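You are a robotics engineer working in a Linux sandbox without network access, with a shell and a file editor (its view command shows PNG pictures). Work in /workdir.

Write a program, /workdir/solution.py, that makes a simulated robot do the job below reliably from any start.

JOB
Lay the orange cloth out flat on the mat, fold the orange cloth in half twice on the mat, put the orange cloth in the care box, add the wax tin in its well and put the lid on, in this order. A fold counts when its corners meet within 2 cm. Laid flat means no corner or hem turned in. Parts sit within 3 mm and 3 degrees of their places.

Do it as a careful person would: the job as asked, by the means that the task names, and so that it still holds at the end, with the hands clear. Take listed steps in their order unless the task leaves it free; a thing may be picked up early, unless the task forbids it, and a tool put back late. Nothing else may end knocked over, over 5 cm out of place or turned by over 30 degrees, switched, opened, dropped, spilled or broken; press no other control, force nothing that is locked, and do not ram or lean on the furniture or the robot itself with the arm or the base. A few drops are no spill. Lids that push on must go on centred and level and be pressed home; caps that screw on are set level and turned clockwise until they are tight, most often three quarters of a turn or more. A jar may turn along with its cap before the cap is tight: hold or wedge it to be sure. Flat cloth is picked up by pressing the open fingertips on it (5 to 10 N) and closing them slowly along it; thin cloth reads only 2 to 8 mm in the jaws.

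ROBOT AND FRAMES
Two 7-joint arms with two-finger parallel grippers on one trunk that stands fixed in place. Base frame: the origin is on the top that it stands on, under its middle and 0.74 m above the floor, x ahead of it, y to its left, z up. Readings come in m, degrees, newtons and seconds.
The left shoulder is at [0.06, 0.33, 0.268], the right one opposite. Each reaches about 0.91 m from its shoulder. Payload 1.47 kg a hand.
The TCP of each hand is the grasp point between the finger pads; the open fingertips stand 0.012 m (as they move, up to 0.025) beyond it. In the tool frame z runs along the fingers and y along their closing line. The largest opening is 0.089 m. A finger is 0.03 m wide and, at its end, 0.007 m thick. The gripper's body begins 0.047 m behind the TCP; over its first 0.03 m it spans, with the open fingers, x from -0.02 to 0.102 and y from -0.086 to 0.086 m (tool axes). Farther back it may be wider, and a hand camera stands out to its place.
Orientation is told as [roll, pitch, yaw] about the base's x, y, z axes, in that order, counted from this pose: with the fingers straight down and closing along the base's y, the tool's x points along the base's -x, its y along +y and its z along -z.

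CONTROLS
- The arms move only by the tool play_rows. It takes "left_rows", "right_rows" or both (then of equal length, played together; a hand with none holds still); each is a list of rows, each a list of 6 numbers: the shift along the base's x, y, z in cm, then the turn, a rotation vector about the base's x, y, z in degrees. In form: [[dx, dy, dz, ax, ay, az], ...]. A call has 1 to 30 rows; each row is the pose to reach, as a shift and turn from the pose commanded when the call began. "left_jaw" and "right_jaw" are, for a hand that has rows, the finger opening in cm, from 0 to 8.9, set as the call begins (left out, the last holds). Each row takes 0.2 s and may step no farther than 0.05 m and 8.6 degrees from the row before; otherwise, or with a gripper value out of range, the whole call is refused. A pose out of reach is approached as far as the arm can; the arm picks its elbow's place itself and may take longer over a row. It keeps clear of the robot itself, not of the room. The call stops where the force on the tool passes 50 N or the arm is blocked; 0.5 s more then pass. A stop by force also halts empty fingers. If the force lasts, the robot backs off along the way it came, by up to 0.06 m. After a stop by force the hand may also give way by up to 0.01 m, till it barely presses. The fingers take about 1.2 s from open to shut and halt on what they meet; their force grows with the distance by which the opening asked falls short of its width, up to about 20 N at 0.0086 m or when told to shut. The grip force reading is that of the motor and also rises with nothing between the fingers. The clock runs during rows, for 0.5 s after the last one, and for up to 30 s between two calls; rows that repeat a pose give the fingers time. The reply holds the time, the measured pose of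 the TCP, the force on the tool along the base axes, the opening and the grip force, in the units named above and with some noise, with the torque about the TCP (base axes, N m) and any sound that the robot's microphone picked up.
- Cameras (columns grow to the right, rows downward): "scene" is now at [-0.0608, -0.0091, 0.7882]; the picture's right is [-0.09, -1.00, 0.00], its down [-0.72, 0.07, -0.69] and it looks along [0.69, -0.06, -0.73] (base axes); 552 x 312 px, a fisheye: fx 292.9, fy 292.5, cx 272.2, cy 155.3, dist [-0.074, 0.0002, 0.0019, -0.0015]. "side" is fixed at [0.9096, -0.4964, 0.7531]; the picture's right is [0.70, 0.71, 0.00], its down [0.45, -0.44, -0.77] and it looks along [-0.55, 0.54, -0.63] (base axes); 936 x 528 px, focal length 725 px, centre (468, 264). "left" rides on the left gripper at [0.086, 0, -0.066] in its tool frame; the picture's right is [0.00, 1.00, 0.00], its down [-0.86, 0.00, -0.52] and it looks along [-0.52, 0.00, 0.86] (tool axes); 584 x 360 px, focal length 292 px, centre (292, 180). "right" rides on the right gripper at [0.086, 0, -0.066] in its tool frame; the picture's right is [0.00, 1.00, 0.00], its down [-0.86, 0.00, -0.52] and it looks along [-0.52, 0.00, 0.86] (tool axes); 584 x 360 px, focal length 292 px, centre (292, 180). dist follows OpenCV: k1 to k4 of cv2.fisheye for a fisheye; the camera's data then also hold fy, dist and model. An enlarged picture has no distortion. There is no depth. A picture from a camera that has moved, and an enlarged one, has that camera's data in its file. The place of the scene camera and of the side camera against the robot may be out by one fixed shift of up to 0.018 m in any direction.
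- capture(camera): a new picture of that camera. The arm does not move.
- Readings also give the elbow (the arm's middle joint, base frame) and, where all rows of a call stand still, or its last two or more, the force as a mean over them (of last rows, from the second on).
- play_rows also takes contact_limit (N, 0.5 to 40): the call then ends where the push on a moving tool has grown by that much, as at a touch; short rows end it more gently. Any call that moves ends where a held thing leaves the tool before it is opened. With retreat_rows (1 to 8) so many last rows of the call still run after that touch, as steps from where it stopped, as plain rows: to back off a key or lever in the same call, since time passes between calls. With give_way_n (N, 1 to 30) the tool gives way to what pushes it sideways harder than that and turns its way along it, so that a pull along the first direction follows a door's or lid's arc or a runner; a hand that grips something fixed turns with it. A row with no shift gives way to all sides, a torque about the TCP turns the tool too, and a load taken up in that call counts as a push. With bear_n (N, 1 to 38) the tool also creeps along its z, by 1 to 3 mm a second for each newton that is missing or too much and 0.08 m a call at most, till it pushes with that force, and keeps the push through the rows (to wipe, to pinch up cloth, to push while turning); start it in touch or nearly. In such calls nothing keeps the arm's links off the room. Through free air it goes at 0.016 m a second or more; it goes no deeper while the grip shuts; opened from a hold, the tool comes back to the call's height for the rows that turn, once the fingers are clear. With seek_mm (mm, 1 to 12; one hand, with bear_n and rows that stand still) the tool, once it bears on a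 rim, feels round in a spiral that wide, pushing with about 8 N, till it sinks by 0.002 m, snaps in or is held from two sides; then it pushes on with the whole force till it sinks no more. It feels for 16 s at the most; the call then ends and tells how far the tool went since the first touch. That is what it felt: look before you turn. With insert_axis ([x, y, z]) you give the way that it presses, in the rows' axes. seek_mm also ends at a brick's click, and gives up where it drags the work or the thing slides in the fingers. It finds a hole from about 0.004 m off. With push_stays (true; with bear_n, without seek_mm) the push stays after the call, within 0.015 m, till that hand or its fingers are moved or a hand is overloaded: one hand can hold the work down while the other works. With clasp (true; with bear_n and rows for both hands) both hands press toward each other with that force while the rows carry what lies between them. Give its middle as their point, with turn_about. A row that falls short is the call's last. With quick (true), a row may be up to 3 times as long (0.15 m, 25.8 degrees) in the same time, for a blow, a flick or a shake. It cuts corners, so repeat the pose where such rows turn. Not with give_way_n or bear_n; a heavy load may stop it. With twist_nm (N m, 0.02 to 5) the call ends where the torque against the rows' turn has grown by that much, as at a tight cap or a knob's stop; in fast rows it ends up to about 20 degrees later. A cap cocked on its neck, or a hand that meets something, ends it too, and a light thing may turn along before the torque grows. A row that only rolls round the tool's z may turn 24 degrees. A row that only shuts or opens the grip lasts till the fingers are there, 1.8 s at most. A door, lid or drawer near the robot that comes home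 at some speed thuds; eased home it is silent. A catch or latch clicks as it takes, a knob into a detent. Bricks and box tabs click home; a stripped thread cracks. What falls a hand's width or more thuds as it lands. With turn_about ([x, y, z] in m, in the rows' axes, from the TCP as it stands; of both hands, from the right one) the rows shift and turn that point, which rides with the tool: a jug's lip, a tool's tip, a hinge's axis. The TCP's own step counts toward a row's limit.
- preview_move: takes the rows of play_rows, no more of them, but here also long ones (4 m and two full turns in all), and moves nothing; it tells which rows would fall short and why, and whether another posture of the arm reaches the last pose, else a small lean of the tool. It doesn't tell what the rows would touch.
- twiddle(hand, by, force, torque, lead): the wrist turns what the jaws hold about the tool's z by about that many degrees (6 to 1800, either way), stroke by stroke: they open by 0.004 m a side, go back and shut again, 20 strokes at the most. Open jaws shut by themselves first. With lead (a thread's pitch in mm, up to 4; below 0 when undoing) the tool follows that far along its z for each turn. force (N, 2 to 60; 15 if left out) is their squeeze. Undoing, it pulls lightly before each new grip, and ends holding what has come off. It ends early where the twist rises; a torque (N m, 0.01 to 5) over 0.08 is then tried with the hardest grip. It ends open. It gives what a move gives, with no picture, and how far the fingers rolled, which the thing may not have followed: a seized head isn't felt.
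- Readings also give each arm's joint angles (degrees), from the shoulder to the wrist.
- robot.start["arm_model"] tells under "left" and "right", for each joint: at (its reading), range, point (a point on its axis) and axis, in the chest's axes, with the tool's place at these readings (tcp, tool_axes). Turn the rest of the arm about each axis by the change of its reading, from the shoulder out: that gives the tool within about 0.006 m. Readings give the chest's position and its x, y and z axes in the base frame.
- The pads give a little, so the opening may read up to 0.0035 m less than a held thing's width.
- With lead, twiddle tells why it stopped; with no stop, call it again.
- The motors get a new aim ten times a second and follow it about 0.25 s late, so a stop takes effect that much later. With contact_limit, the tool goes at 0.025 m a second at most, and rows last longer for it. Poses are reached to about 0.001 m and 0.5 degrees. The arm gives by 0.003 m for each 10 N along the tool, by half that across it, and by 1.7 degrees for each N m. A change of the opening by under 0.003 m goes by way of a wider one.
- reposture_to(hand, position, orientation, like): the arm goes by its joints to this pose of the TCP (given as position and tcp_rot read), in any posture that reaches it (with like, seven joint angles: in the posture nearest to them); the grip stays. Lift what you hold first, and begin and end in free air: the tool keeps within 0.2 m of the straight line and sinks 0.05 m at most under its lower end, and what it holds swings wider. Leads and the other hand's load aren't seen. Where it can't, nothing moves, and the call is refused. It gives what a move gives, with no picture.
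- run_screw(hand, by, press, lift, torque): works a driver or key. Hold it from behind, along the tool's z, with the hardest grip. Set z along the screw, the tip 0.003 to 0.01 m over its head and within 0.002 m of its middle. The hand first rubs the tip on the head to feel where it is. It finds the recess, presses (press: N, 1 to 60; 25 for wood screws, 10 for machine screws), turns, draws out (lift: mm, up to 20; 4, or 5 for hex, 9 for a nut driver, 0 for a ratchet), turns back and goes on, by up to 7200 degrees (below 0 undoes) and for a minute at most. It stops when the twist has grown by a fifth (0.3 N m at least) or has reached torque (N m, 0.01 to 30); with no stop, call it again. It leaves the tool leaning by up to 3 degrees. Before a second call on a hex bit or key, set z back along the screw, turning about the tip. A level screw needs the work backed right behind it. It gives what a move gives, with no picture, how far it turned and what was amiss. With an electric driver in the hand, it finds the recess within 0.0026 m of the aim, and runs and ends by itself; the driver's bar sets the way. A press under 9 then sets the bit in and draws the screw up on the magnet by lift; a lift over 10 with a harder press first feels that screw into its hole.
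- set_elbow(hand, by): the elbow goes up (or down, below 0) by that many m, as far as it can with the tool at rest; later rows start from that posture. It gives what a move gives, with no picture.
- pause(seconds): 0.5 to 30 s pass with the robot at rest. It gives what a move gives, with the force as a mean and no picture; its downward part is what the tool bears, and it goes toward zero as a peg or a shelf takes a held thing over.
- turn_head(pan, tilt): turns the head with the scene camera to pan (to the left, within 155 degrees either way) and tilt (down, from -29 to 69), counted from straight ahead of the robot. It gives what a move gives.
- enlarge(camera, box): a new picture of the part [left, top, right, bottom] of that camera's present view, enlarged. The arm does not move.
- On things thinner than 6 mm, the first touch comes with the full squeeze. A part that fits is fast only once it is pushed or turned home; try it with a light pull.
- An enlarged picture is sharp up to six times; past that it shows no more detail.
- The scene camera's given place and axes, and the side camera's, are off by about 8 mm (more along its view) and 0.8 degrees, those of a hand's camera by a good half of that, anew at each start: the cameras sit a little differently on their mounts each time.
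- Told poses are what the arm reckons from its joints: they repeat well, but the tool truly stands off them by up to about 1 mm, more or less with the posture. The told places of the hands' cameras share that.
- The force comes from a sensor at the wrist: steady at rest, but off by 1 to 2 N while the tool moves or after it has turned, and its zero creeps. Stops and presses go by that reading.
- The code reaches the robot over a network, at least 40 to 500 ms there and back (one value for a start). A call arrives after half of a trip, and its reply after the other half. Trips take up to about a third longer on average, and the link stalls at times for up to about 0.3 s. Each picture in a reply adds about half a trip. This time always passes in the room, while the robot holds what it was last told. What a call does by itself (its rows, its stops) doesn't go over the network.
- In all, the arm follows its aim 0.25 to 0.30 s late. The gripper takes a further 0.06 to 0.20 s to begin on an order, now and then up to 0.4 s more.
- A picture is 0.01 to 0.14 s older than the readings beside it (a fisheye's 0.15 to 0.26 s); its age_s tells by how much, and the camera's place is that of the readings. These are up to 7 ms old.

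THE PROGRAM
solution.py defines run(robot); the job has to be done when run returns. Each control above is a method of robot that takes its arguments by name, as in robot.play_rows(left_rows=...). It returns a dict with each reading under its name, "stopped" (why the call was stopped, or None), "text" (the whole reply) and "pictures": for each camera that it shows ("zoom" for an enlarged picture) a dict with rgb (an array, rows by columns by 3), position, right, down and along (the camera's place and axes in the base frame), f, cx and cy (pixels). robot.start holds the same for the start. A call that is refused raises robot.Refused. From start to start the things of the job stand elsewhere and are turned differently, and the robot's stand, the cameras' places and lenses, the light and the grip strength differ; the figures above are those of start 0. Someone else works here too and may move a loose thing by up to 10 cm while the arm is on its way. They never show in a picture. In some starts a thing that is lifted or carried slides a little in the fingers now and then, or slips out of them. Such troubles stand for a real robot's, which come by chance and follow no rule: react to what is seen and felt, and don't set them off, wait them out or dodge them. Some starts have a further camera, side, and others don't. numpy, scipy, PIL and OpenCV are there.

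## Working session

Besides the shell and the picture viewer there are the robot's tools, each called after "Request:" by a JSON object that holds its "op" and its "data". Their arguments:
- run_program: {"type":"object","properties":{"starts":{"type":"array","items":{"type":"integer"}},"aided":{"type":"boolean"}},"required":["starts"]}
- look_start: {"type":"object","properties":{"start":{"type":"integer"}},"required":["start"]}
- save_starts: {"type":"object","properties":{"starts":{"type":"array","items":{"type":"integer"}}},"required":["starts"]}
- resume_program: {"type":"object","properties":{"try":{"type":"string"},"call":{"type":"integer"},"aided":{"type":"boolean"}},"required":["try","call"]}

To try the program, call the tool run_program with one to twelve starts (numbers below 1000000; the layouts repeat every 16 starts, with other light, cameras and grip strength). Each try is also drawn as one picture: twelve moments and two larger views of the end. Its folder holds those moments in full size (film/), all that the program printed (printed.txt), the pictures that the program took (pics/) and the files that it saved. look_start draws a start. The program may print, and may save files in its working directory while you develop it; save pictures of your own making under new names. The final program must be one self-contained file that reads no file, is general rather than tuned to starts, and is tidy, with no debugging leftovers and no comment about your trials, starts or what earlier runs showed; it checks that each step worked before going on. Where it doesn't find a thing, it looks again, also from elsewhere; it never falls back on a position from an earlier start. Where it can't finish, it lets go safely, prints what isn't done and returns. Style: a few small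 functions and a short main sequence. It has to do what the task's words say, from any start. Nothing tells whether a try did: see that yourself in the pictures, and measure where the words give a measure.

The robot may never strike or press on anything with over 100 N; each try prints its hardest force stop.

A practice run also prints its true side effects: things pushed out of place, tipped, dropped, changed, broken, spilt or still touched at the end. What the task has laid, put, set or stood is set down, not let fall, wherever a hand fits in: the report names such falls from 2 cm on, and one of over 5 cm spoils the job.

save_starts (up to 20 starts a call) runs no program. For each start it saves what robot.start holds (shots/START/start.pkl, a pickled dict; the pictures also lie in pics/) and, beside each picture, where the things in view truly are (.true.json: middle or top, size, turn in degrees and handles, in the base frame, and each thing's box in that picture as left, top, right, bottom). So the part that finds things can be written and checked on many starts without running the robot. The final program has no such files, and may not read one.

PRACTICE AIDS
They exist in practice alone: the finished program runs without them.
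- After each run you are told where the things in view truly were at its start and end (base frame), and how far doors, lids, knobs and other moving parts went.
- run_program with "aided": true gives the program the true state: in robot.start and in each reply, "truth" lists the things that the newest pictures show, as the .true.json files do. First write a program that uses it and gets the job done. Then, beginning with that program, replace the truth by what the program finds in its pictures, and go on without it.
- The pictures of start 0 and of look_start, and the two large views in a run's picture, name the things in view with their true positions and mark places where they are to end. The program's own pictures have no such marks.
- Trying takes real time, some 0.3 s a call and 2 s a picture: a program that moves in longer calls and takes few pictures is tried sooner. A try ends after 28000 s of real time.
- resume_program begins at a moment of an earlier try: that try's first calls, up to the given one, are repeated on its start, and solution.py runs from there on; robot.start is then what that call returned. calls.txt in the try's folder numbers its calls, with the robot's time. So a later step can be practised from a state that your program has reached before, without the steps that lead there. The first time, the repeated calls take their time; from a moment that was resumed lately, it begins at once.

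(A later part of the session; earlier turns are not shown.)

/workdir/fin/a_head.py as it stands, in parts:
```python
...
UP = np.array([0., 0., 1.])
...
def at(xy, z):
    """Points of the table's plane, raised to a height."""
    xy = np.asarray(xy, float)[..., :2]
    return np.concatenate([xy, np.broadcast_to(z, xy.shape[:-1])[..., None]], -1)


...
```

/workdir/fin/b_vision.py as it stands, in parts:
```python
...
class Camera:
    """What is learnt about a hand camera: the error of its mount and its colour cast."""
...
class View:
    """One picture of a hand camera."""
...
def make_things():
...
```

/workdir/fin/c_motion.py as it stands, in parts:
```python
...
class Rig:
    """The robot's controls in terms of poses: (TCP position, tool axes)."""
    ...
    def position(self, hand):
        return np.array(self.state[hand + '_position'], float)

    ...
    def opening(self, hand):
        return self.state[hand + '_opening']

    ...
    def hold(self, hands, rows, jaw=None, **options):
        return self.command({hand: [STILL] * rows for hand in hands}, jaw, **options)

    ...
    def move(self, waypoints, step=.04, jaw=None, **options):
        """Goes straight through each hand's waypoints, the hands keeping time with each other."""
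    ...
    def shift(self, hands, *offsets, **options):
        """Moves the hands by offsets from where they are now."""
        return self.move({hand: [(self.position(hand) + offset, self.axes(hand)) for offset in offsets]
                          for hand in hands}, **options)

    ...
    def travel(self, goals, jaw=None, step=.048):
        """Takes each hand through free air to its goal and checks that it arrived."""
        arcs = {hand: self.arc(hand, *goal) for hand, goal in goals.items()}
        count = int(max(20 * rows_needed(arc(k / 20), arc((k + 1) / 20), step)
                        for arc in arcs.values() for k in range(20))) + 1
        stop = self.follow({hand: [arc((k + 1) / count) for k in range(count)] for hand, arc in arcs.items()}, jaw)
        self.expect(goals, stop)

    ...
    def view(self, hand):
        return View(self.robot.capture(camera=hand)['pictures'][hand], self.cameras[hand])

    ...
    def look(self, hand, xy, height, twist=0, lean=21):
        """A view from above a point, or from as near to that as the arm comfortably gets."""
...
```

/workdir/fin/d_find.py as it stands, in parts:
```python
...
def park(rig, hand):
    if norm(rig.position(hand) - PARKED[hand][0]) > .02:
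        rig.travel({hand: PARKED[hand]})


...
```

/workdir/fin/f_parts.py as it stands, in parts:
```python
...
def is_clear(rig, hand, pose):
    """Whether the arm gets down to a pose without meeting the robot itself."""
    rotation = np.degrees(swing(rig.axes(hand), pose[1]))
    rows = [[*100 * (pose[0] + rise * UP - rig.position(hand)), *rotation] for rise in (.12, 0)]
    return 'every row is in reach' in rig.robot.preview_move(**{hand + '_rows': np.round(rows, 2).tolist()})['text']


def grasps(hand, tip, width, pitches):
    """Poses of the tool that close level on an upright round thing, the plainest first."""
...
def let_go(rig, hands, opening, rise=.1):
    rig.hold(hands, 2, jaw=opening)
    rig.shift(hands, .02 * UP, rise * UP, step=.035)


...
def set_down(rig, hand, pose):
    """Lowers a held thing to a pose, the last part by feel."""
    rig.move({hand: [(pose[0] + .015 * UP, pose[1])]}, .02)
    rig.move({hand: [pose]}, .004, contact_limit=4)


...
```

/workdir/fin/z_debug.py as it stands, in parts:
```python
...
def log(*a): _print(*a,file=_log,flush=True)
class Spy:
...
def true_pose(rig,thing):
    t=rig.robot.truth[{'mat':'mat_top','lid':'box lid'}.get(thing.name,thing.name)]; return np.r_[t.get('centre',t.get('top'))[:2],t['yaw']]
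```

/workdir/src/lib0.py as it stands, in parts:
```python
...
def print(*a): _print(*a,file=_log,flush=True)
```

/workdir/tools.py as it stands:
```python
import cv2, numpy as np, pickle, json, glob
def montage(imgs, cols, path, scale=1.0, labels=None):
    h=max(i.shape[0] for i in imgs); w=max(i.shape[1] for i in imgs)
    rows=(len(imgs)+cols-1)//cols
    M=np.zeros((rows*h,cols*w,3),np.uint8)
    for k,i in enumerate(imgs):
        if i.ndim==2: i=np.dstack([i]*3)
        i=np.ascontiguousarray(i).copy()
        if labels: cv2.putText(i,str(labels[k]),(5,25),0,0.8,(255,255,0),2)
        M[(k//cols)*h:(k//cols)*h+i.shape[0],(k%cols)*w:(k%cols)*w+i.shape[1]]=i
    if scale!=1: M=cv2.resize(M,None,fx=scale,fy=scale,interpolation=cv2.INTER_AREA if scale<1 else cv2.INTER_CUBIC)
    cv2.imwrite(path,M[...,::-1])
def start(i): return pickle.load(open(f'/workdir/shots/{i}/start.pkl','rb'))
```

View /workdir/tmp/m.png

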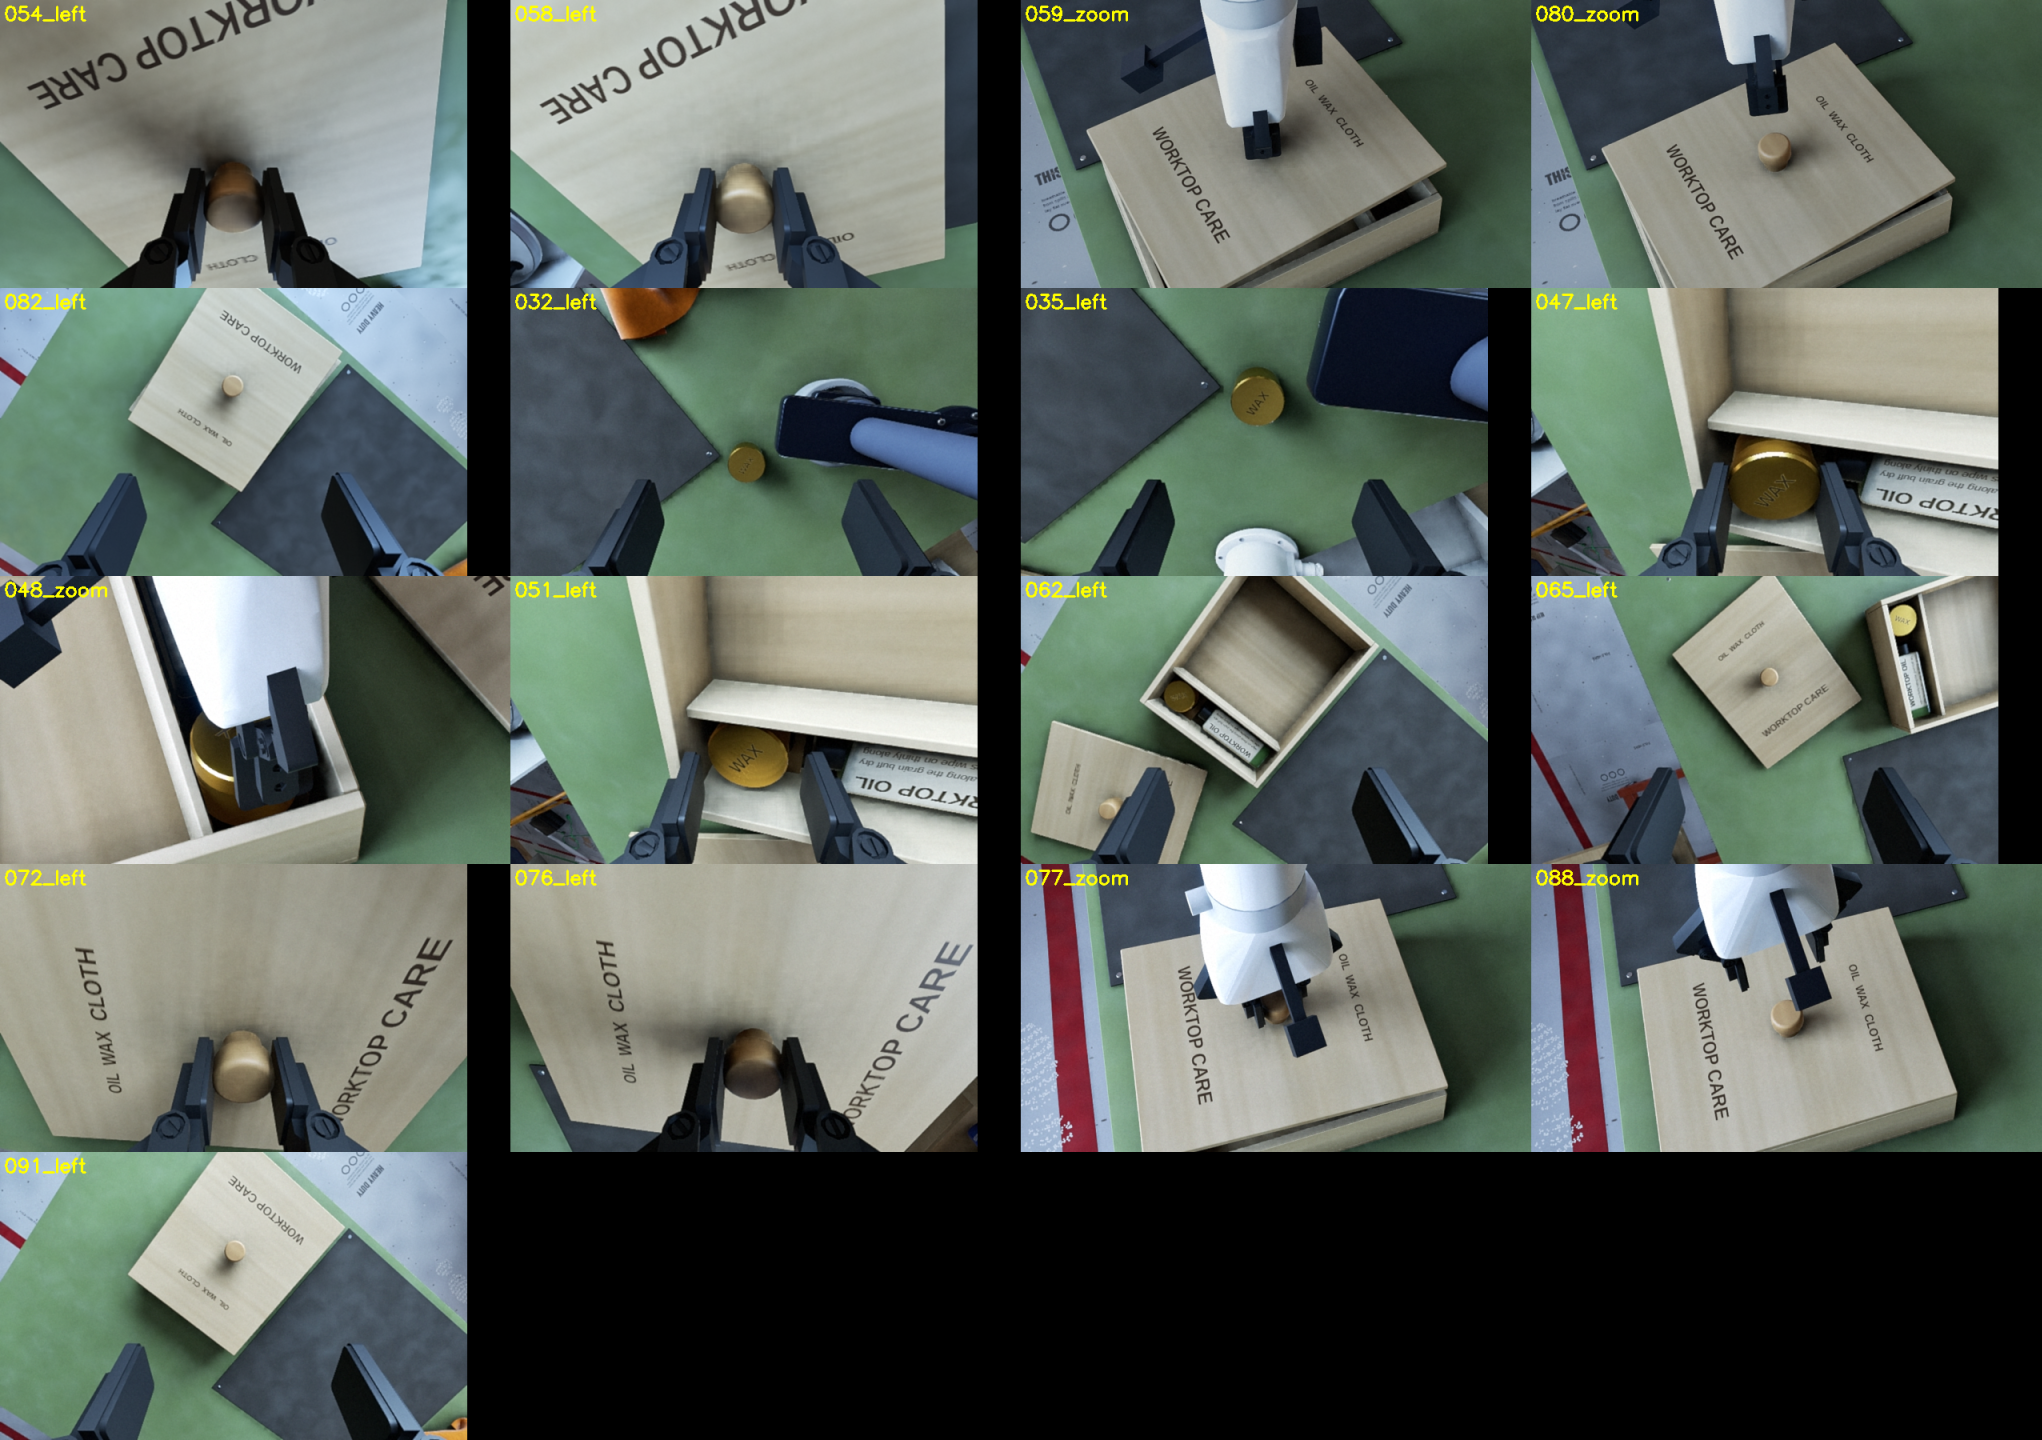

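```bash
cd /workdir; cat > src/f3.py <<'E'
def run(robot):
    rig=Rig(Spy(robot)); mat,box,lid,tin=make_things(); h='right'; T=rig.robot.truth
    park(rig,'left'); mat.pose=true_pose(rig,mat); A=mat.xy+[0,-.1]
    def rel():
        rig.view(h); t=T['wax tin']; return (np.array(t['centre'])-rig.tip(h))*1000,t['tilt']
    for k in range(9):
        d=(.026,.01)[k%2]
        try:
            rig.look(h,true_pose(rig,tin)[:2],.35); tin.pose=true_pose(rig,tin); t=T['wax tin']
            if t['tilt']>5: log('tilted',t); break
            tip=at(tin.xy,t['foot_top_z'][1]-d)
            pose=next(p for p in grasps(h,tip,.046,sorted(range(-40,41,5),key=abs)) if is_clear(rig,h,p))
            rig.travel({h:(pose[0]+.1*UP,pose[1])},.075); rig.move({h:[pose]},.02); rig.hold([h],4,jaw=0); o=rig.opening(h); r0=rel()
            s=rig.shift([h],.04*UP,step=.02); r1=rel()
            spot=A+[0,.03*(k%2)]; p=rig.position(h); off=at(spot-tin.xy,0)
            s=s or rig.shift([h],off,off+[.1,0,0],off+[.1,.1,0],off,off+[.1,0,0],off,step=.03); r2=rel()
            log(k,d,o,rig.opening(h),r0,r1,r2,rig.state['clock'])
            if not s: set_down(rig,h,(pose[0]+off+UP*.001,pose[1]))
            let_go(rig,[h],.07)
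        except Trouble as e: log('TROUBLE',e); let_go(rig,[h],.07)
E
./mk.sh fin/a_head.py fin/b_vision.py fin/c_motion.py fin/d_find.py fin/f_parts.py fin/z_debug.py src/f3.py
```

```text
08:47:19
```

Request:
{"op": "run_program", "data": {"starts": [12,13,5,9,4], "aided": true}}

```text
start 12: the program ran to its end; ended at 185 s after 128 calls; force stops 0; side effects: none; picture: runs/026_start12/film.png
truly, at the start (base frame, m): orange cloth middle [0.386, -0.185, 0.018], its own corners [[0.383, -0.314, 0.006], [0.408, -0.206, 0.001], [0.292, -0.121, 0.001], [0.496, -0.148, 0.001]], 31% lying open; mat top [0.29, 0.13, 0.003], turned 90.0 degrees; care box top [0.359, 0.455, 0.005], turned 90.0 degrees; wax tin middle [0.119, -0.134, 0.016], turned 64.0 degrees; box lid middle [-0.007, 0.561, 0.02], turned 158.0 degrees; care box middle [0.329, 0.455, 0.028], turned 90.0 degrees; oil flask middle [0.233, 0.424, 0.018], turned 90.0 degrees
truly, at the end (base frame, m): orange cloth middle [0.386, -0.185, 0.018], its own corners [[0.383, -0.314, 0.006], [0.408, -0.206, 0.001], [0.292, -0.121, 0.001], [0.496, -0.148, 0.001]], 31% lying open; mat top [0.29, 0.13, 0.003], turned 90.0 degrees; care box top [0.359, 0.455, 0.005], turned 90.0 degrees; wax tin middle [0.29, 0.03, 0.019], turned 71.0 degrees; box lid middle [-0.007, 0.561, 0.02], turned 158.0 degrees; care box middle [0.329, 0.455, 0.028], turned 90.0 degrees; oil flask middle [0.233, 0.424, 0.018], turned 90.0 degrees

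start 13: the program ran to its end; ended at 182 s after 124 calls; force stops 0; side effects: none; picture: runs/026_start13/film.png
truly, at the start (base frame, m): orange cloth middle [0.349, -0.117, 0.021], its own corners [[0.431, -0.186, 0.001], [0.383, -0.111, 0.002], [0.252, -0.11, 0.001], [0.328, -0.058, 0.045]], 20% lying open; mat top [0.29, 0.18, 0.003], turned 90.0 degrees; care box top [0.359, 0.505, 0.005], turned 90.0 degrees; wax tin middle [0.055, -0.079, 0.016], turned 78.0 degrees; box lid middle [-0.011, 0.614, 0.02], turned 64.0 degrees; care box middle [0.329, 0.505, 0.028], turned 90.0 degrees; oil flask middle [0.233, 0.474, 0.018], turned 90.0 degrees
truly, at the end (base frame, m): orange cloth middle [0.349, -0.117, 0.021], its own corners [[0.431, -0.186, 0.001], [0.383, -0.111, 0.002], [0.252, -0.11, 0.001], [0.328, -0.058, 0.045]], 20% lying open; mat top [0.29, 0.18, 0.003], turned 90.0 degrees; care box top [0.359, 0.505, 0.005], turned 90.0 degrees; wax tin middle [0.29, 0.08, 0.019], turned 76.0 degrees; box lid middle [-0.011, 0.614, 0.02], turned 64.0 degrees; care box middle [0.329, 0.505, 0.028], turned 90.0 degrees; oil flask middle [0.233, 0.474, 0.018], turned 90.0 degrees

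start 5: the program ran to its end; ended at 183 s after 128 calls; force stops 1, the hardest at 50 N; side effects: none; picture: runs/026_start5/film.png
truly, at the start (base frame, m): orange cloth middle [0.236, -0.235, 0.024], its own corners [[0.205, -0.338, 0.001], [0.241, -0.246, 0.006], [0.192, -0.133, 0.001], [0.259, -0.289, 0.027]], 19% lying open; mat top [0.403, 0.064, 0.003], turned 45.0 degrees; care box top [0.681, 0.245, 0.005], turned 45.0 degrees; wax tin middle [0.091, -0.183, 0.016], turned 107.0 degrees; box lid middle [0.493, 0.57, 0.02], turned -161.0 degrees; oil flask middle [0.57, 0.312, 0.018], turned 45.0 degrees; care box middle [0.66, 0.266, 0.028], turned 45.0 degrees
truly, at the end (base frame, m): orange cloth middle [0.236, -0.235, 0.024], its own corners [[0.205, -0.338, 0.001], [0.241, -0.246, 0.006], [0.192, -0.133, 0.001], [0.259, -0.289, 0.027]], 19% lying open; mat top [0.403, 0.064, 0.003], turned 45.0 degrees; care box top [0.681, 0.245, 0.005], turned 45.0 degrees; wax tin middle [0.403, -0.037, 0.019], turned 117.0 degrees; box lid middle [0.493, 0.57, 0.02], turned -161.0 degrees; oil flask middle [0.57, 0.312, 0.018], turned 45.0 degrees; care box middle [0.66, 0.266, 0.028], turned 45.0 degrees

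start 9: the program ran to its end; ended at 172 s after 123 calls; force stops 0; side effects: none; picture: runs/026_start9/film.png
truly, at the start (base frame, m): orange cloth middle [0.372, -0.189, 0.017], its own corners [[0.357, -0.3, 0.001], [0.364, -0.204, 0.001], [0.281, -0.125, 0.001], [0.492, -0.16, 0.001]], 33% lying open; mat top [0.29, 0.18, 0.003], turned 90.0 degrees; care box top [0.359, 0.505, 0.005], turned 90.0 degrees; wax tin middle [0.153, -0.107, 0.016], turned -87.0 degrees; box lid middle [0.009, 0.589, 0.02], turned 49.0 degrees; care box middle [0.329, 0.505, 0.028], turned 90.0 degrees; oil flask middle [0.233, 0.474, 0.018], turned 90.0 degrees
truly, at the end (base frame, m): orange cloth middle [0.372, -0.189, 0.017], its own corners [[0.357, -0.3, 0.001], [0.364, -0.204, 0.001], [0.281, -0.125, 0.001], [0.492, -0.16, 0.001]], 33% lying open; mat top [0.29, 0.18, 0.003], turned 90.0 degrees; care box top [0.359, 0.505, 0.005], turned 90.0 degrees; wax tin middle [0.265, 0.073, 0.026], turned -98.0 degrees; box lid middle [0.009, 0.589, 0.02], turned 49.0 degrees; care box middle [0.329, 0.505, 0.028], turned 90.0 degrees; oil flask middle [0.233, 0.474, 0.018], turned 90.0 degrees

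start 4: the program ran to its end; ended at 31 s after 18 calls; force stops 0; side effects: none; picture: runs/026_start4/film.png
truly, at the start (base frame, m): orange cloth middle [0.379, -0.179, 0.02], its own corners [[0.411, -0.291, 0.001], [0.414, -0.195, 0.004], [0.278, -0.149, 0.001], [0.458, -0.134, 0.001]], 28% lying open; mat top [0.29, 0.18, 0.003], turned 90.0 degrees; care box top [0.358, 0.505, 0.005], turned 90.0 degrees; wax tin middle [0.108, -0.1, 0.016], turned 55.0 degrees; box lid middle [-0.012, 0.545, 0.02], turned 16.0 degrees; care box middle [0.329, 0.505, 0.028], turned 90.0 degrees; oil flask middle [0.232, 0.474, 0.018], turned 90.0 degrees
truly, at the end (base frame, m): orange cloth middle [0.379, -0.179, 0.02], its own corners [[0.411, -0.291, 0.001], [0.414, -0.195, 0.004], [0.278, -0.149, 0.001], [0.458, -0.134, 0.001]], 28% lying open; mat top [0.29, 0.18, 0.003], turned 90.0 degrees; care box top [0.358, 0.505, 0.005], turned 90.0 degrees; wax tin middle [0.161, -0.141, 0.016], turned 62.0 degrees; box lid middle [-0.012, 0.545, 0.02], turned 16.0 degrees; care box middle [0.329, 0.505, 0.028], turned 90.0 degrees; oil flask middle [0.232, 0.474, 0.018], turned 90.0 degrees
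```

```bash
cd /workdir; for s in 12 13 5 9 4; do echo "=== $s"; grep -v "force on the tool changed" runs/026_start$s/log.txt | sed 's/array//g' | cut -c1-200; done
```

```text
=== 12
0 0.026 0.0449 0.0449 (([0.1296, 0.2652, 9.8972]), 0) (([ 0.4506,  0.317 , 10.804 ]), 0) (([ 0.0896,  0.6054, 10.2039]), 0) 22.8
   STOP #26 43.7 stopped in row 23 (right hand): the held thing left the tool; the commanded pose is now the measured one
1 0.01 0.0452 0.0 (([-0.2562,  0.0877, -5.903 ]), 0) (([-0.1562,  0.6877, -6.103 ]), 0) (([-13.8397,  -0.5869, -43.8001]), 0) 43.7
2 0.026 0.0441 0.0441 (([ 0.0537,  0.6326, 10.9183]), 0) (([ 0.2874,  0.5095, 11.4182]), 0) (([ 0.7537,  0.6326, 11.0183]), 0) 62.5
   STOP #54 81.8 stopped in row 19 (right hand): the held thing left the tool; the commanded pose is now the measured one
3 0.01 0.0445 0.0 (([-0.069 ,  0.1628, -5.9256]), 0) (([ 0.431 ,  0.8628, -5.3256]), 0) (([-23.4177,  42.9853, -43.801 ]), 0) 81.8
4 0.026 0.0441 0.0437 (([0.6436, 0.6692, 9.5183]), 0) (([1.0436, 1.0692, 9.2183]), 0) (([ 0.309 ,  1.4911, 10.0609]), 0) 100.0
   STOP #82 122.9 stopped in row 22 (right hand): the held thing left the tool; the commanded pose is now the measured one
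5 0.01 0.0441 0.0 (([-0.0376,  0.2883, -5.3821]), 0) (([ 0.4624,  0.0883, -5.5821]), 0) (([ 32.906 ,   0.3209, -43.5008]), 0) 122.9
6 0.026 0.0441 0.0441 (([ 0.2677, -0.1458, 10.7183]), 0) (([-0.4986, -0.0689, 10.7181]), 0) (([-0.0323, -0.0458, 11.2183]), 0) 141.6
   STOP #110 160.1 stopped in row 10 (right hand): the held thing left the tool; the commanded pose is now the measured one
7 0.01 0.0445 0.0 (([-0.0344,  0.122 , -5.425 ]), 0) (([ 0.5875,  0.2563, -5.9251]), 0) (([-54.9824, -39.3849, -43.001 ]), 0) 160.1
8 0.026 0.0437 0.0437 (([-0.113 ,  0.5094,  9.8609]), 0) (([ 0.3104,  0.843 , 10.361 ]), 0) (([ 0.087 ,  0.7094, 10.4609]), 0) 178.8
=== 13
   STOP #11 21.2 stopped in row 18 (right hand): the held thing left the tool; the commanded pose is now the measured one
0 0.026 0.0441 0.0 (([-0.557 , -0.7219,  9.2181]), 0) (([ 0.443 , -1.0219,  9.0181]), 0) (([-61.6794, -50.7267, -26.0013]), 0) 21.2
   STOP #24 38.5 stopped in row 12 (right hand): the held thing left the tool; the commanded pose is now the measured one
1 0.01 0.0447 0.0 (([ 0.6436,  0.488 , -6.1471]), 0) (([ 1.4436,  0.6879, -6.3471]), 0) (([  8.2713, -89.1902, -43.5003]), 0) 38.5
   STOP #37 57.6 stopped in row 21 (right hand): the held thing left the tool; the commanded pose is now the measured one
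2 0.026 0.0444 0.0 (([ 0.5838, -0.8898,  9.9858]), 0) (([ 1.2082,  0.0429, 11.0859]), 0) (([ 12.999 ,  60.8783, -28.5011]), 0) 57.6
3 0.01 0.0447 0.0447 (([ 0.6483,  0.0227, -5.9472]), 0) (([ 0.6483,  0.9227, -5.7472]), 0) (([ 1.1015,  0.8169, -6.0474]), 0) 77.3
4 0.026 0.0444 0.0444 (([ 1.2173,  0.8449, 10.5859]), 0) (([ 1.9173,  0.6449, 10.4859]), 0) (([ 0.8173,  0.3449, 10.5859]), 0) 99.3
   STOP #78 115.9 stopped in row 3 (right hand): the held thing left the tool; the commanded pose is now the measured one
5 0.01 0.0444 0.0 (([ 1.12  ,  0.8356, -5.7141]), 0) (([  5.0643,   0.914 , -44.1003]), 0) (([  5.0643,   0.914 , -44.1003]), 0) 115.9
6 0.026 0.0441 0.0441 (([ 0.3204,  0.5354, 11.0184]), 0) (([ 0.1849, -0.3442, 10.6184]), 0) (([ 0.5937,  0.0611, 10.7181]), 0) 135.6
   STOP #105 152.8 stopped in row 3 (right hand): the held thing left the tool; the commanded pose is now the measured one
7 0.01 0.0441 0.0 (([ 1.0643,  0.0199, -5.7816]), 0) (([  0.8619,  -0.6787, -44.4   ]), 0) (([  0.8619,  -0.6787, -44.4   ]), 0) 152.8
8 0.026 0.0435 0.0435 (([-0.0488,  0.024 , 10.2819]), 0) (([-0.2488, -0.076 , 10.6819]), 0) (([ 0.6512, -0.876 , 10.4819]), 0) 174.9
=== 5
   STOP #11 20.8 stopped in row 17 (right hand): the held thing left the tool; the commanded pose is now the measured one
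0 0.026 0.0452 0.0 (([-0.0415, -0.5262,  9.4486]), 0) (([-0.185 ,  0.162 ,  9.7486]), 0) (([-106.7643,  -16.0716,  -25.3245]), 0) 20.8
   STOP #19 31.2 stopped in row 6 (right hand): the force on the tool passed its limit at 50 N (the readings are from after the stop); the commande
1 0.01 0.0 0.0 (([ 4.9543, 57.2731, -7.7004]), 0) (([  4.9543,  57.4731, -47.3004]), 0) (([-26.9073,   9.7768, -47.7003]), 0) 41.1
   STOP #39 60.0 stopped in row 9 (right hand): the held thing left the tool; the commanded pose is now the measured one
2 0.026 0.0448 0.0 (([ 0.928 ,  0.4296, 10.6419]), 0) (([ 0.428 ,  1.1296, 10.5419]), 0) (([-56.4215, -26.5221, -27.1016]), 0) 60.0
3 0.01 0.0452 0.0452 (([ 0.1249,  0.6679, -5.8029]), 0) (([-0.0502,  0.3357, -6.003 ]), 0) (([ 0.2249,  1.0679, -5.4029]), 0) 79.2
   STOP #67 97.5 stopped in row 9 (right hand): the held thing left the tool; the commanded pose is now the measured one
4 0.026 0.0444 0.0 (([-0.0298, -0.1279,  9.6859]), 0) (([-0.3298, -0.4279,  9.4859]), 0) (([-74.6186, -39.5289, -29.001 ]), 0) 97.5
   STOP #80 113.8 stopped in row 11 (right hand): the held thing left the tool; the commanded pose is now the measured one
5 0.01 0.0448 0.0 (([ 0.1239, -0.1044, -6.1584]), 0) (([-0.1507, -0.2362, -6.5582]), 0) (([-42.6751, -67.8321, -43.6011]), 0) 113.8
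6 0.026 0.044 0.0435 (([-0.1109,  0.4205, 10.129 ]), 0) (([-0.3109,  0.1205, 10.029 ]), 0) (([-0.8   , -0.3   ,  4.8821]), 0) 133.3
7 0.01 0.0444 0.0444 (([ 0.6776,  0.7885, -5.6142]), 0) (([ 0.0733,  0.9309, -4.9141]), 0) (([-0.3266,  0.9309, -5.7141]), 0) 154.7
8 0.026 0.044 0.044 (([0.3407, 0.0437, 9.929 ]), 0) (([ 1.069, -0.086,  9.429]), 0) (([0.2265, 1.3125, 9.529 ]), 0) 176.4
=== 9
0 0.026 0.0452 0.0452 (([-0.6414, -0.0042,  9.6154]), 0) (([-0.0414,  0.0958,  9.6154]), 0) (([-0.1414,  0.2958,  9.5154]), 0) 22.1
1 0.01 0.0456 0.0456 (([ 0.2251,  1.1488, -5.4487]), 0) (([ 0.5448,  0.7843, -5.4486]), 0) (([ 0.7661,  1.3422, -5.8494]), 0) 42.0
2 0.026 0.0452 0.0452 (([0.3982, 0.8091, 9.8969]), 0) (([ 0.5982,  1.1091, 10.1969]), 0) (([ 0.2982,  1.3091, 10.3969]), 0) 61.9
3 0.01 0.0456 0.0456 (([-0.2938,  0.5404, -6.2488]), 0) (([ 0.2708,  0.4603, -6.1487]), 0) (([ 0.2957,  0.4094, -6.4487]), 0) 81.9
4 0.026 0.0452 0.0452 (([-0.0287,  0.2298, 10.3966]), 0) (([-0.7287,  0.1298, 10.0966]), 0) (([-0.1287,  0.1298, 10.6966]), 0) 102.2
5 0.01 0.0452 0.0452 (([-0.5158,  0.2553, -5.203 ]), 0) (([-0.496 ,  0.8908, -5.1031]), 0) (([-0.3157,  0.5553, -5.403 ]), 0) 122.3
6 0.026 0.0452 0.0452 (([-0.1549,  1.183 ,  9.697 ]), 0) (([-0.0549,  0.8829, 10.297 ]), 0) (([-0.2549,  0.483 ,  9.797 ]), 0) 142.8
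7 0.01 0.0 0.0 (([-31.0043,  -5.5975,   5.3998]), 69) (([-23.4043,  -6.9975, -36.6002]), 88) (([-24.9045, -36.1975, -36.0002]), 88) 163.4
tilted {'name': 'wax tin', 'centre': [0.265, 0.073, 0.026], 'size': [0.046, 0.046, 0.032], 'yaw': -98.0, 'tilt': 88, 'foot_top_z': [-0.003, 0.054]}
=== 4
0 0.026 0.0 0.0 (([ 52.5815, -41.6427,  11.7123]), 180) (([ 53.3211, -41.819 , -28.7807]), 180) (([-129.0128, -221.3676,  -28.2844]), 180) 22.8
tilted {'name': 'wax tin', 'centre': [0.161, -0.141, 0.016], 'size': [0.046, 0.046, 0.032], 'yaw': 62.0, 'tilt': 180, 'foot_top_z': [0.0, 0.032]}
```

```bash
cd /workdir; cat src/e4.py dbg.py; grep -c "left the tool" runs/00[57]_start*/log.txt; python3 dbg.py 007 240
```

```text
def run(robot):
    b=B(robot); t0=time.time()
    cc=np.array(b.thing('orange cloth')['centre'])[:2]; mt=b.thing('mat'); m=np.array(mt['top'])[:2]; es=mt['yaw']
    O=m if es<60 else m+[.03,-.035]
    top=look(b,cc,'right',.45); T,P=tips(top)
    t=min([t for t in T if np.linalg.norm(t['p']-SH['right'])>.17],key=lambda t:t['a']-300*np.linalg.norm(t['p']-top.mid))
    p=t['p']+t['b']*.03; phi=pick_phi(b,'right',p,ang(t['b'])); debug(b,top,T,[(p,phi)],'heap')
    y=np.array([0,1.]); K=np.array([O[0],O[1]-.03])
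    drag1(b,'right',p,phi,K+y*.17,y,.06); last=('one',y)
    for it in range(5):
        top=look(b,O); T,P=tips(top)
        (_,_),(w,hh),_=cv2.minAreaRect((top.out*1000).astype(np.float32)); print('  rect',round(w),round(hh))
        if top.area>.95*L*L and it>0: debug(b,top,T,[],'flat'); break
        span=max(np.linalg.norm(s['p']-t['p']) for s in T for t in T)
        if last[0]=='one' and span<.35 and it==0:
            t=min(T,key=lambda t:t['p']@last[1]+t['a']*.0005); p=t['p']+t['b']*.035
            phi=pick_phi(b,'right',p,ang(t['b'])); debug(b,top,T,[(p,phi)],'one')
            drag1(b,'right',p,phi,K+y*.17,y,.05); continue
        best=None
        for s in T:
            for t in T:
                v=t['p']-s['p']; d=np.linalg.norm(v)
                if not .2<d<.33 or abs(wrap(ang(v)-(es+90)/2))>75: continue
                off=cross(unit(v),P-s['p']); side=1 if off.mean()>0 else -1; bulge=(-side*off).max()
                cost=abs(d-.295)/.04+(max(0,s['a']-95)+max(0,t['a']-95))/20+bulge/.03
                if last[0]=='two': cost+=(max(0,80-s['a'])+max(0,80-t['a']))/20+(side==last[1])*1.5
                if best is None or cost<best[0]: best=(cost,s,t,side)
        if best is None:
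            t=min(T,key=lambda t:t['p'][1]+t['a']*.0005); p=t['p']+t['b']*.035
            phi=pick_phi(b,'right',p,ang(t['b'])); debug(b,top,T,[(p,phi)],'one')
            drag1(b,'right',p,phi,K+y*.17,y,.05); last=('one',y); continue
        cost,s,t,side=best; pr,pl=s['p']+s['b']*.04,t['p']+t['b']*.04; th=ang(pl-pr)
        debug(b,top,T,[(pr,th),(pl,th)],'two %.1f'%cost); print('two',cost,side)
        lay2(b,pr,pl,O,es,side); last=('two',side)
    else:
        top=look(b,O); debug(b,top,tips(top)[0],[],'end')
    print('real',time.time()-t0)
import sys,cv2,glob,os,numpy as np
# usage: dbg.py runprefix size [pattern] [starts]
pre=sys.argv[1]; S=int(sys.argv[2]); pat=sys.argv[3] if len(sys.argv)>3 else 'dbg_*.png'
ds=sorted(glob.glob(f'/workdir/runs/{pre}_start*'),key=lambda d:int(d.split('start')[-1]))
if len(sys.argv)>4: ds=[d for d in ds if d.split('start')[-1] in sys.argv[4].split(',')]
rows=[]
for d in ds:
    ims=[cv2.resize(cv2.imread(f),(S,S),interpolation=cv2.INTER_AREA) for p in pat.split(',') for f in sorted(glob.glob(d+'/'+p))]
    if ims: cv2.putText(ims[0],d.split('start')[-1],(3,18),0,.6,(0,255,255),2); rows.append(ims)
per=max(1,1950//S); lines=[[]]
for r in rows:
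    if lines[-1] and len(lines[-1])+len(r)>per: lines.append([])
    for im in r:
        if len(lines[-1])==per: lines.append([])
        lines[-1].append(im)
n=max(len(l) for l in lines)
cv2.imwrite('/workdir/tmp/m.png',np.vstack([np.hstack(l+[np.zeros((S,S,3),np.uint8)]*(n-len(l))) for l in lines]))
runs/007_start0/log.txt:0
runs/007_start1/log.txt:0
runs/007_start11/log.txt:1
runs/007_start2/log.txt:0
runs/007_start4/log.txt:1
runs/007_start9/log.txt:0
```

View /workdir/tmp/m.png

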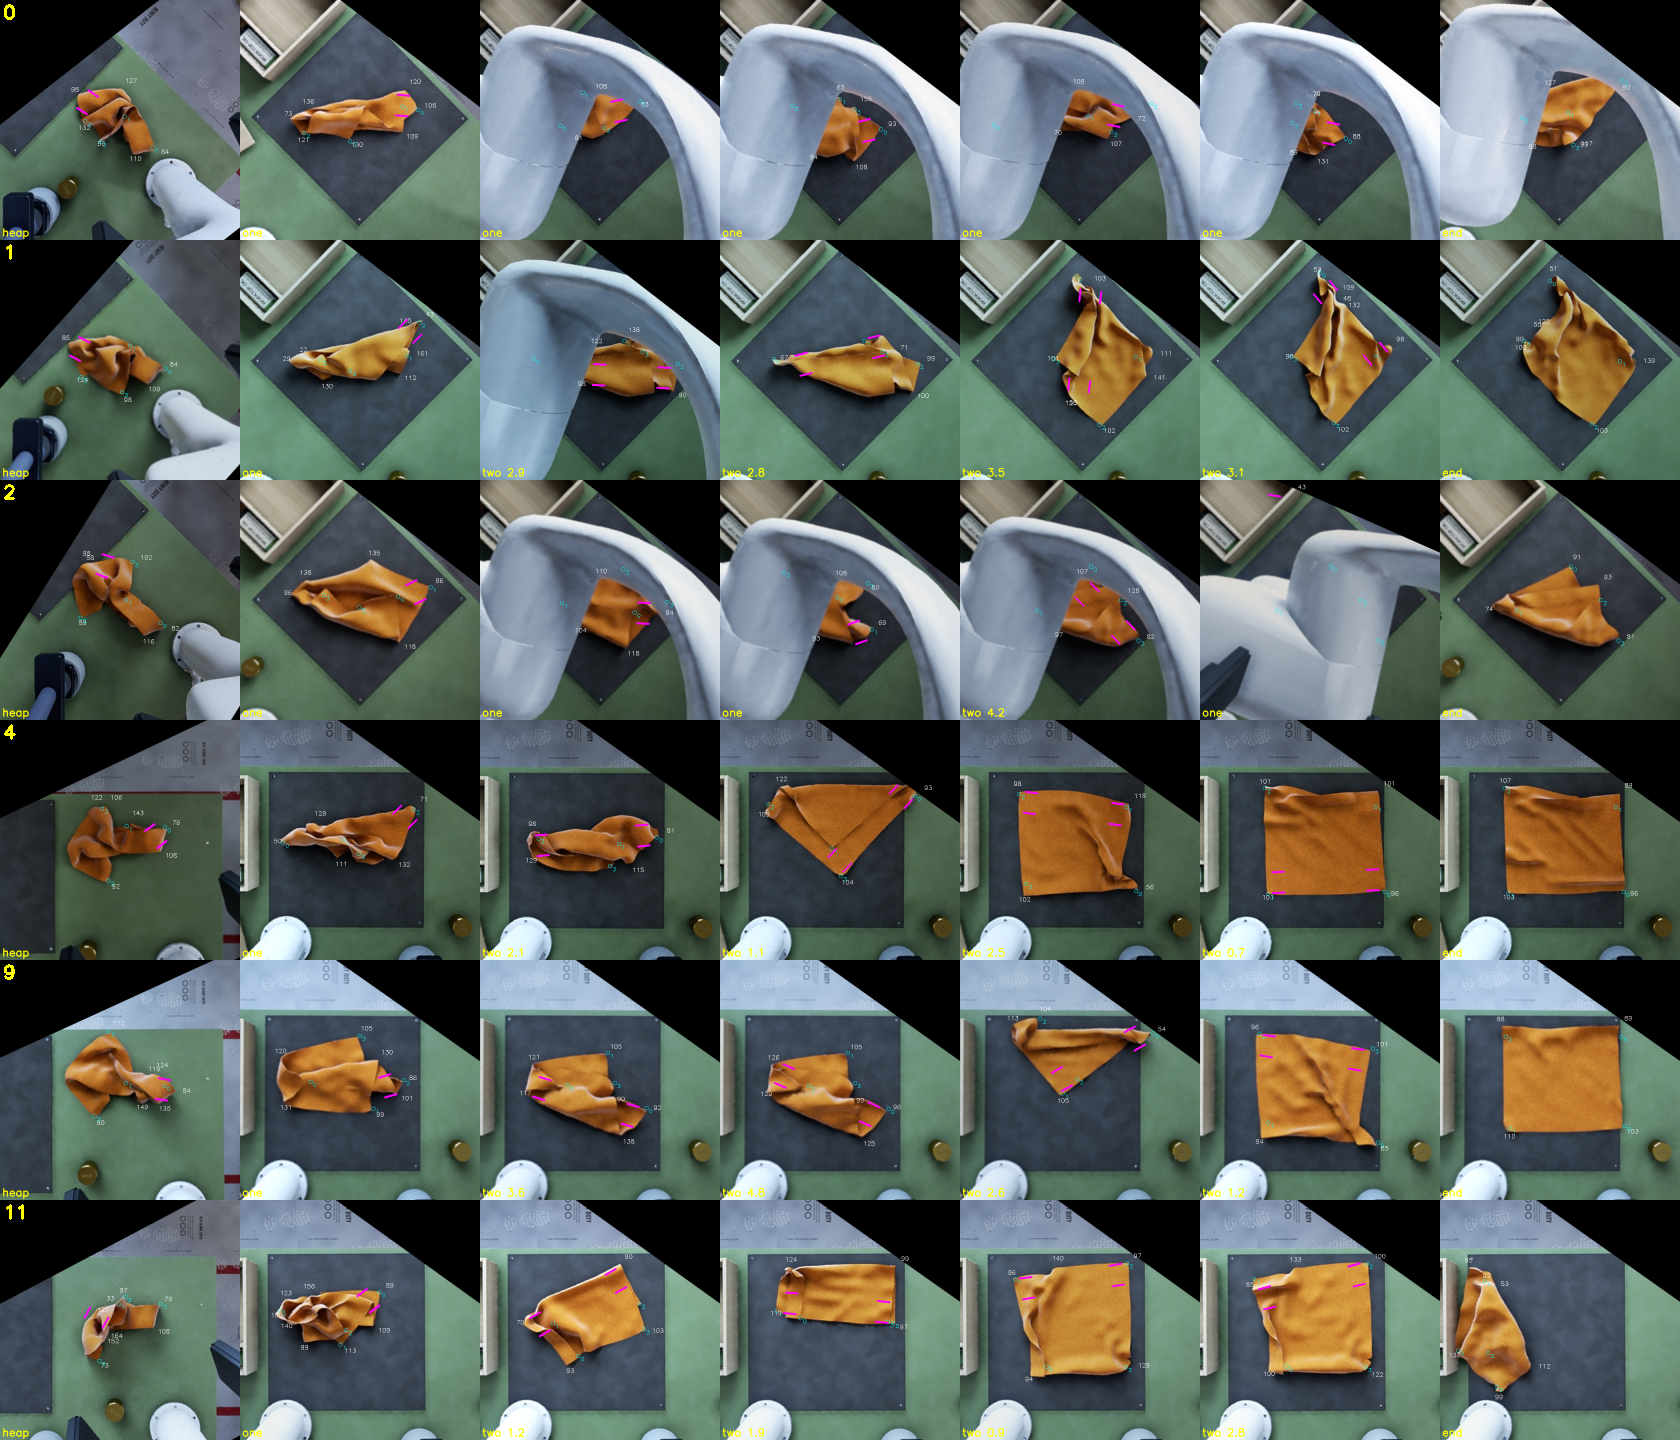

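```bash
cd /workdir; cat > tmp/t3.py <<'E'
import pickle,glob,time,sys,json
exec(open('fin/a_head.py').read()+open('fin/b_vision.py').read())
from tools import montage
def load(f):
    p=json.load(open(f[:-4]+'.json')); p['rgb']=cv2.imread(f)[...,::-1].copy(); return p
ims=[]
fs=[sorted(glob.glob(f'runs/007_start{s}/pics/*_left.png'))[k] for s,k in ((1,1),(1,5),(11,1),(11,5),(9,2),(4,3))]+['runs/023_start1/pics/016_left.png',sorted(glob.glob('runs/022_start9/pics/*_left.png'))[-1]]+[sorted(glob.glob(f'runs/023_start{s}/pics/*_left.png'))[3] for s in (2,3,8,10)]
for f in fs:
    v=View(load(f),Camera()); a,b=v.tint[...,0],v.tint[...,1]
    im=v.rgb.copy(); im[(a>.45)&(b<.1)]=(0,0,255); im[(a>.55)&(b<.1)]=(0,255,255); im[(a>.62)&(b<.1)]=(255,255,0); im[(a>.7)&(b<.1)]=(255,0,0); ims.append(im)
    k=(a>.55)&(b<-.3); print(f,np.percentile(a[k],[5,50,95]).round(2),np.percentile(b[k],[5,50,95]).round(2),np.median(v.rgb[k],0))
montage(ims,4,'tmp/m.png',.8)
E
python3 tmp/t3.py
```

```text
runs/007_start1/pics/018_left.png [0.56 0.71 1.  ] [-1.11 -0.71 -0.38] [165. 111.  42.]
runs/007_start1/pics/071_left.png [0.58 0.73 1.17] [-1.45 -0.74 -0.4 ] [166. 112.  41.]
runs/007_start11/pics/018_left.png [0.59 0.82 1.28] [-1.43 -0.76 -0.38] [153.  85.  31.]
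runs/007_start11/pics/075_left.png [0.57 0.63 0.84] [-0.86 -0.72 -0.53] [206. 144.  57.]
runs/007_start9/pics/032_left.png [0.6  0.74 1.04] [-1.17 -0.73 -0.41] [185. 118.  45.]
runs/007_start4/pics/049_left.png [0.78 0.86 0.96] [-1.2  -0.89 -0.56] [158.  89.  27.]
runs/023_start1/pics/016_left.png [0.61 0.91 1.36] [-1.4  -0.82 -0.37] [108.  61.  19.]
runs/022_start9/pics/258_left.png [0.7  0.83 0.96] [-1.03 -0.81 -0.43] [172. 102.  37.]
runs/023_start2/pics/009_left.png [0.67 0.84 1.48] [-1.42 -0.7  -0.35] [111.  57.  19.]
runs/023_start3/pics/011_left.png [0.59 0.89 1.44] [-1.48 -0.83 -0.36] [90. 47. 14.]
runs/023_start8/pics/009_left.png [0.6  0.82 1.37] [-1.4  -0.75 -0.34] [143.  76.  20.]
runs/023_start10/pics/009_left.png [0.59 0.81 1.09] [-1.34 -0.7  -0.37] [164.  92.  35.]
```

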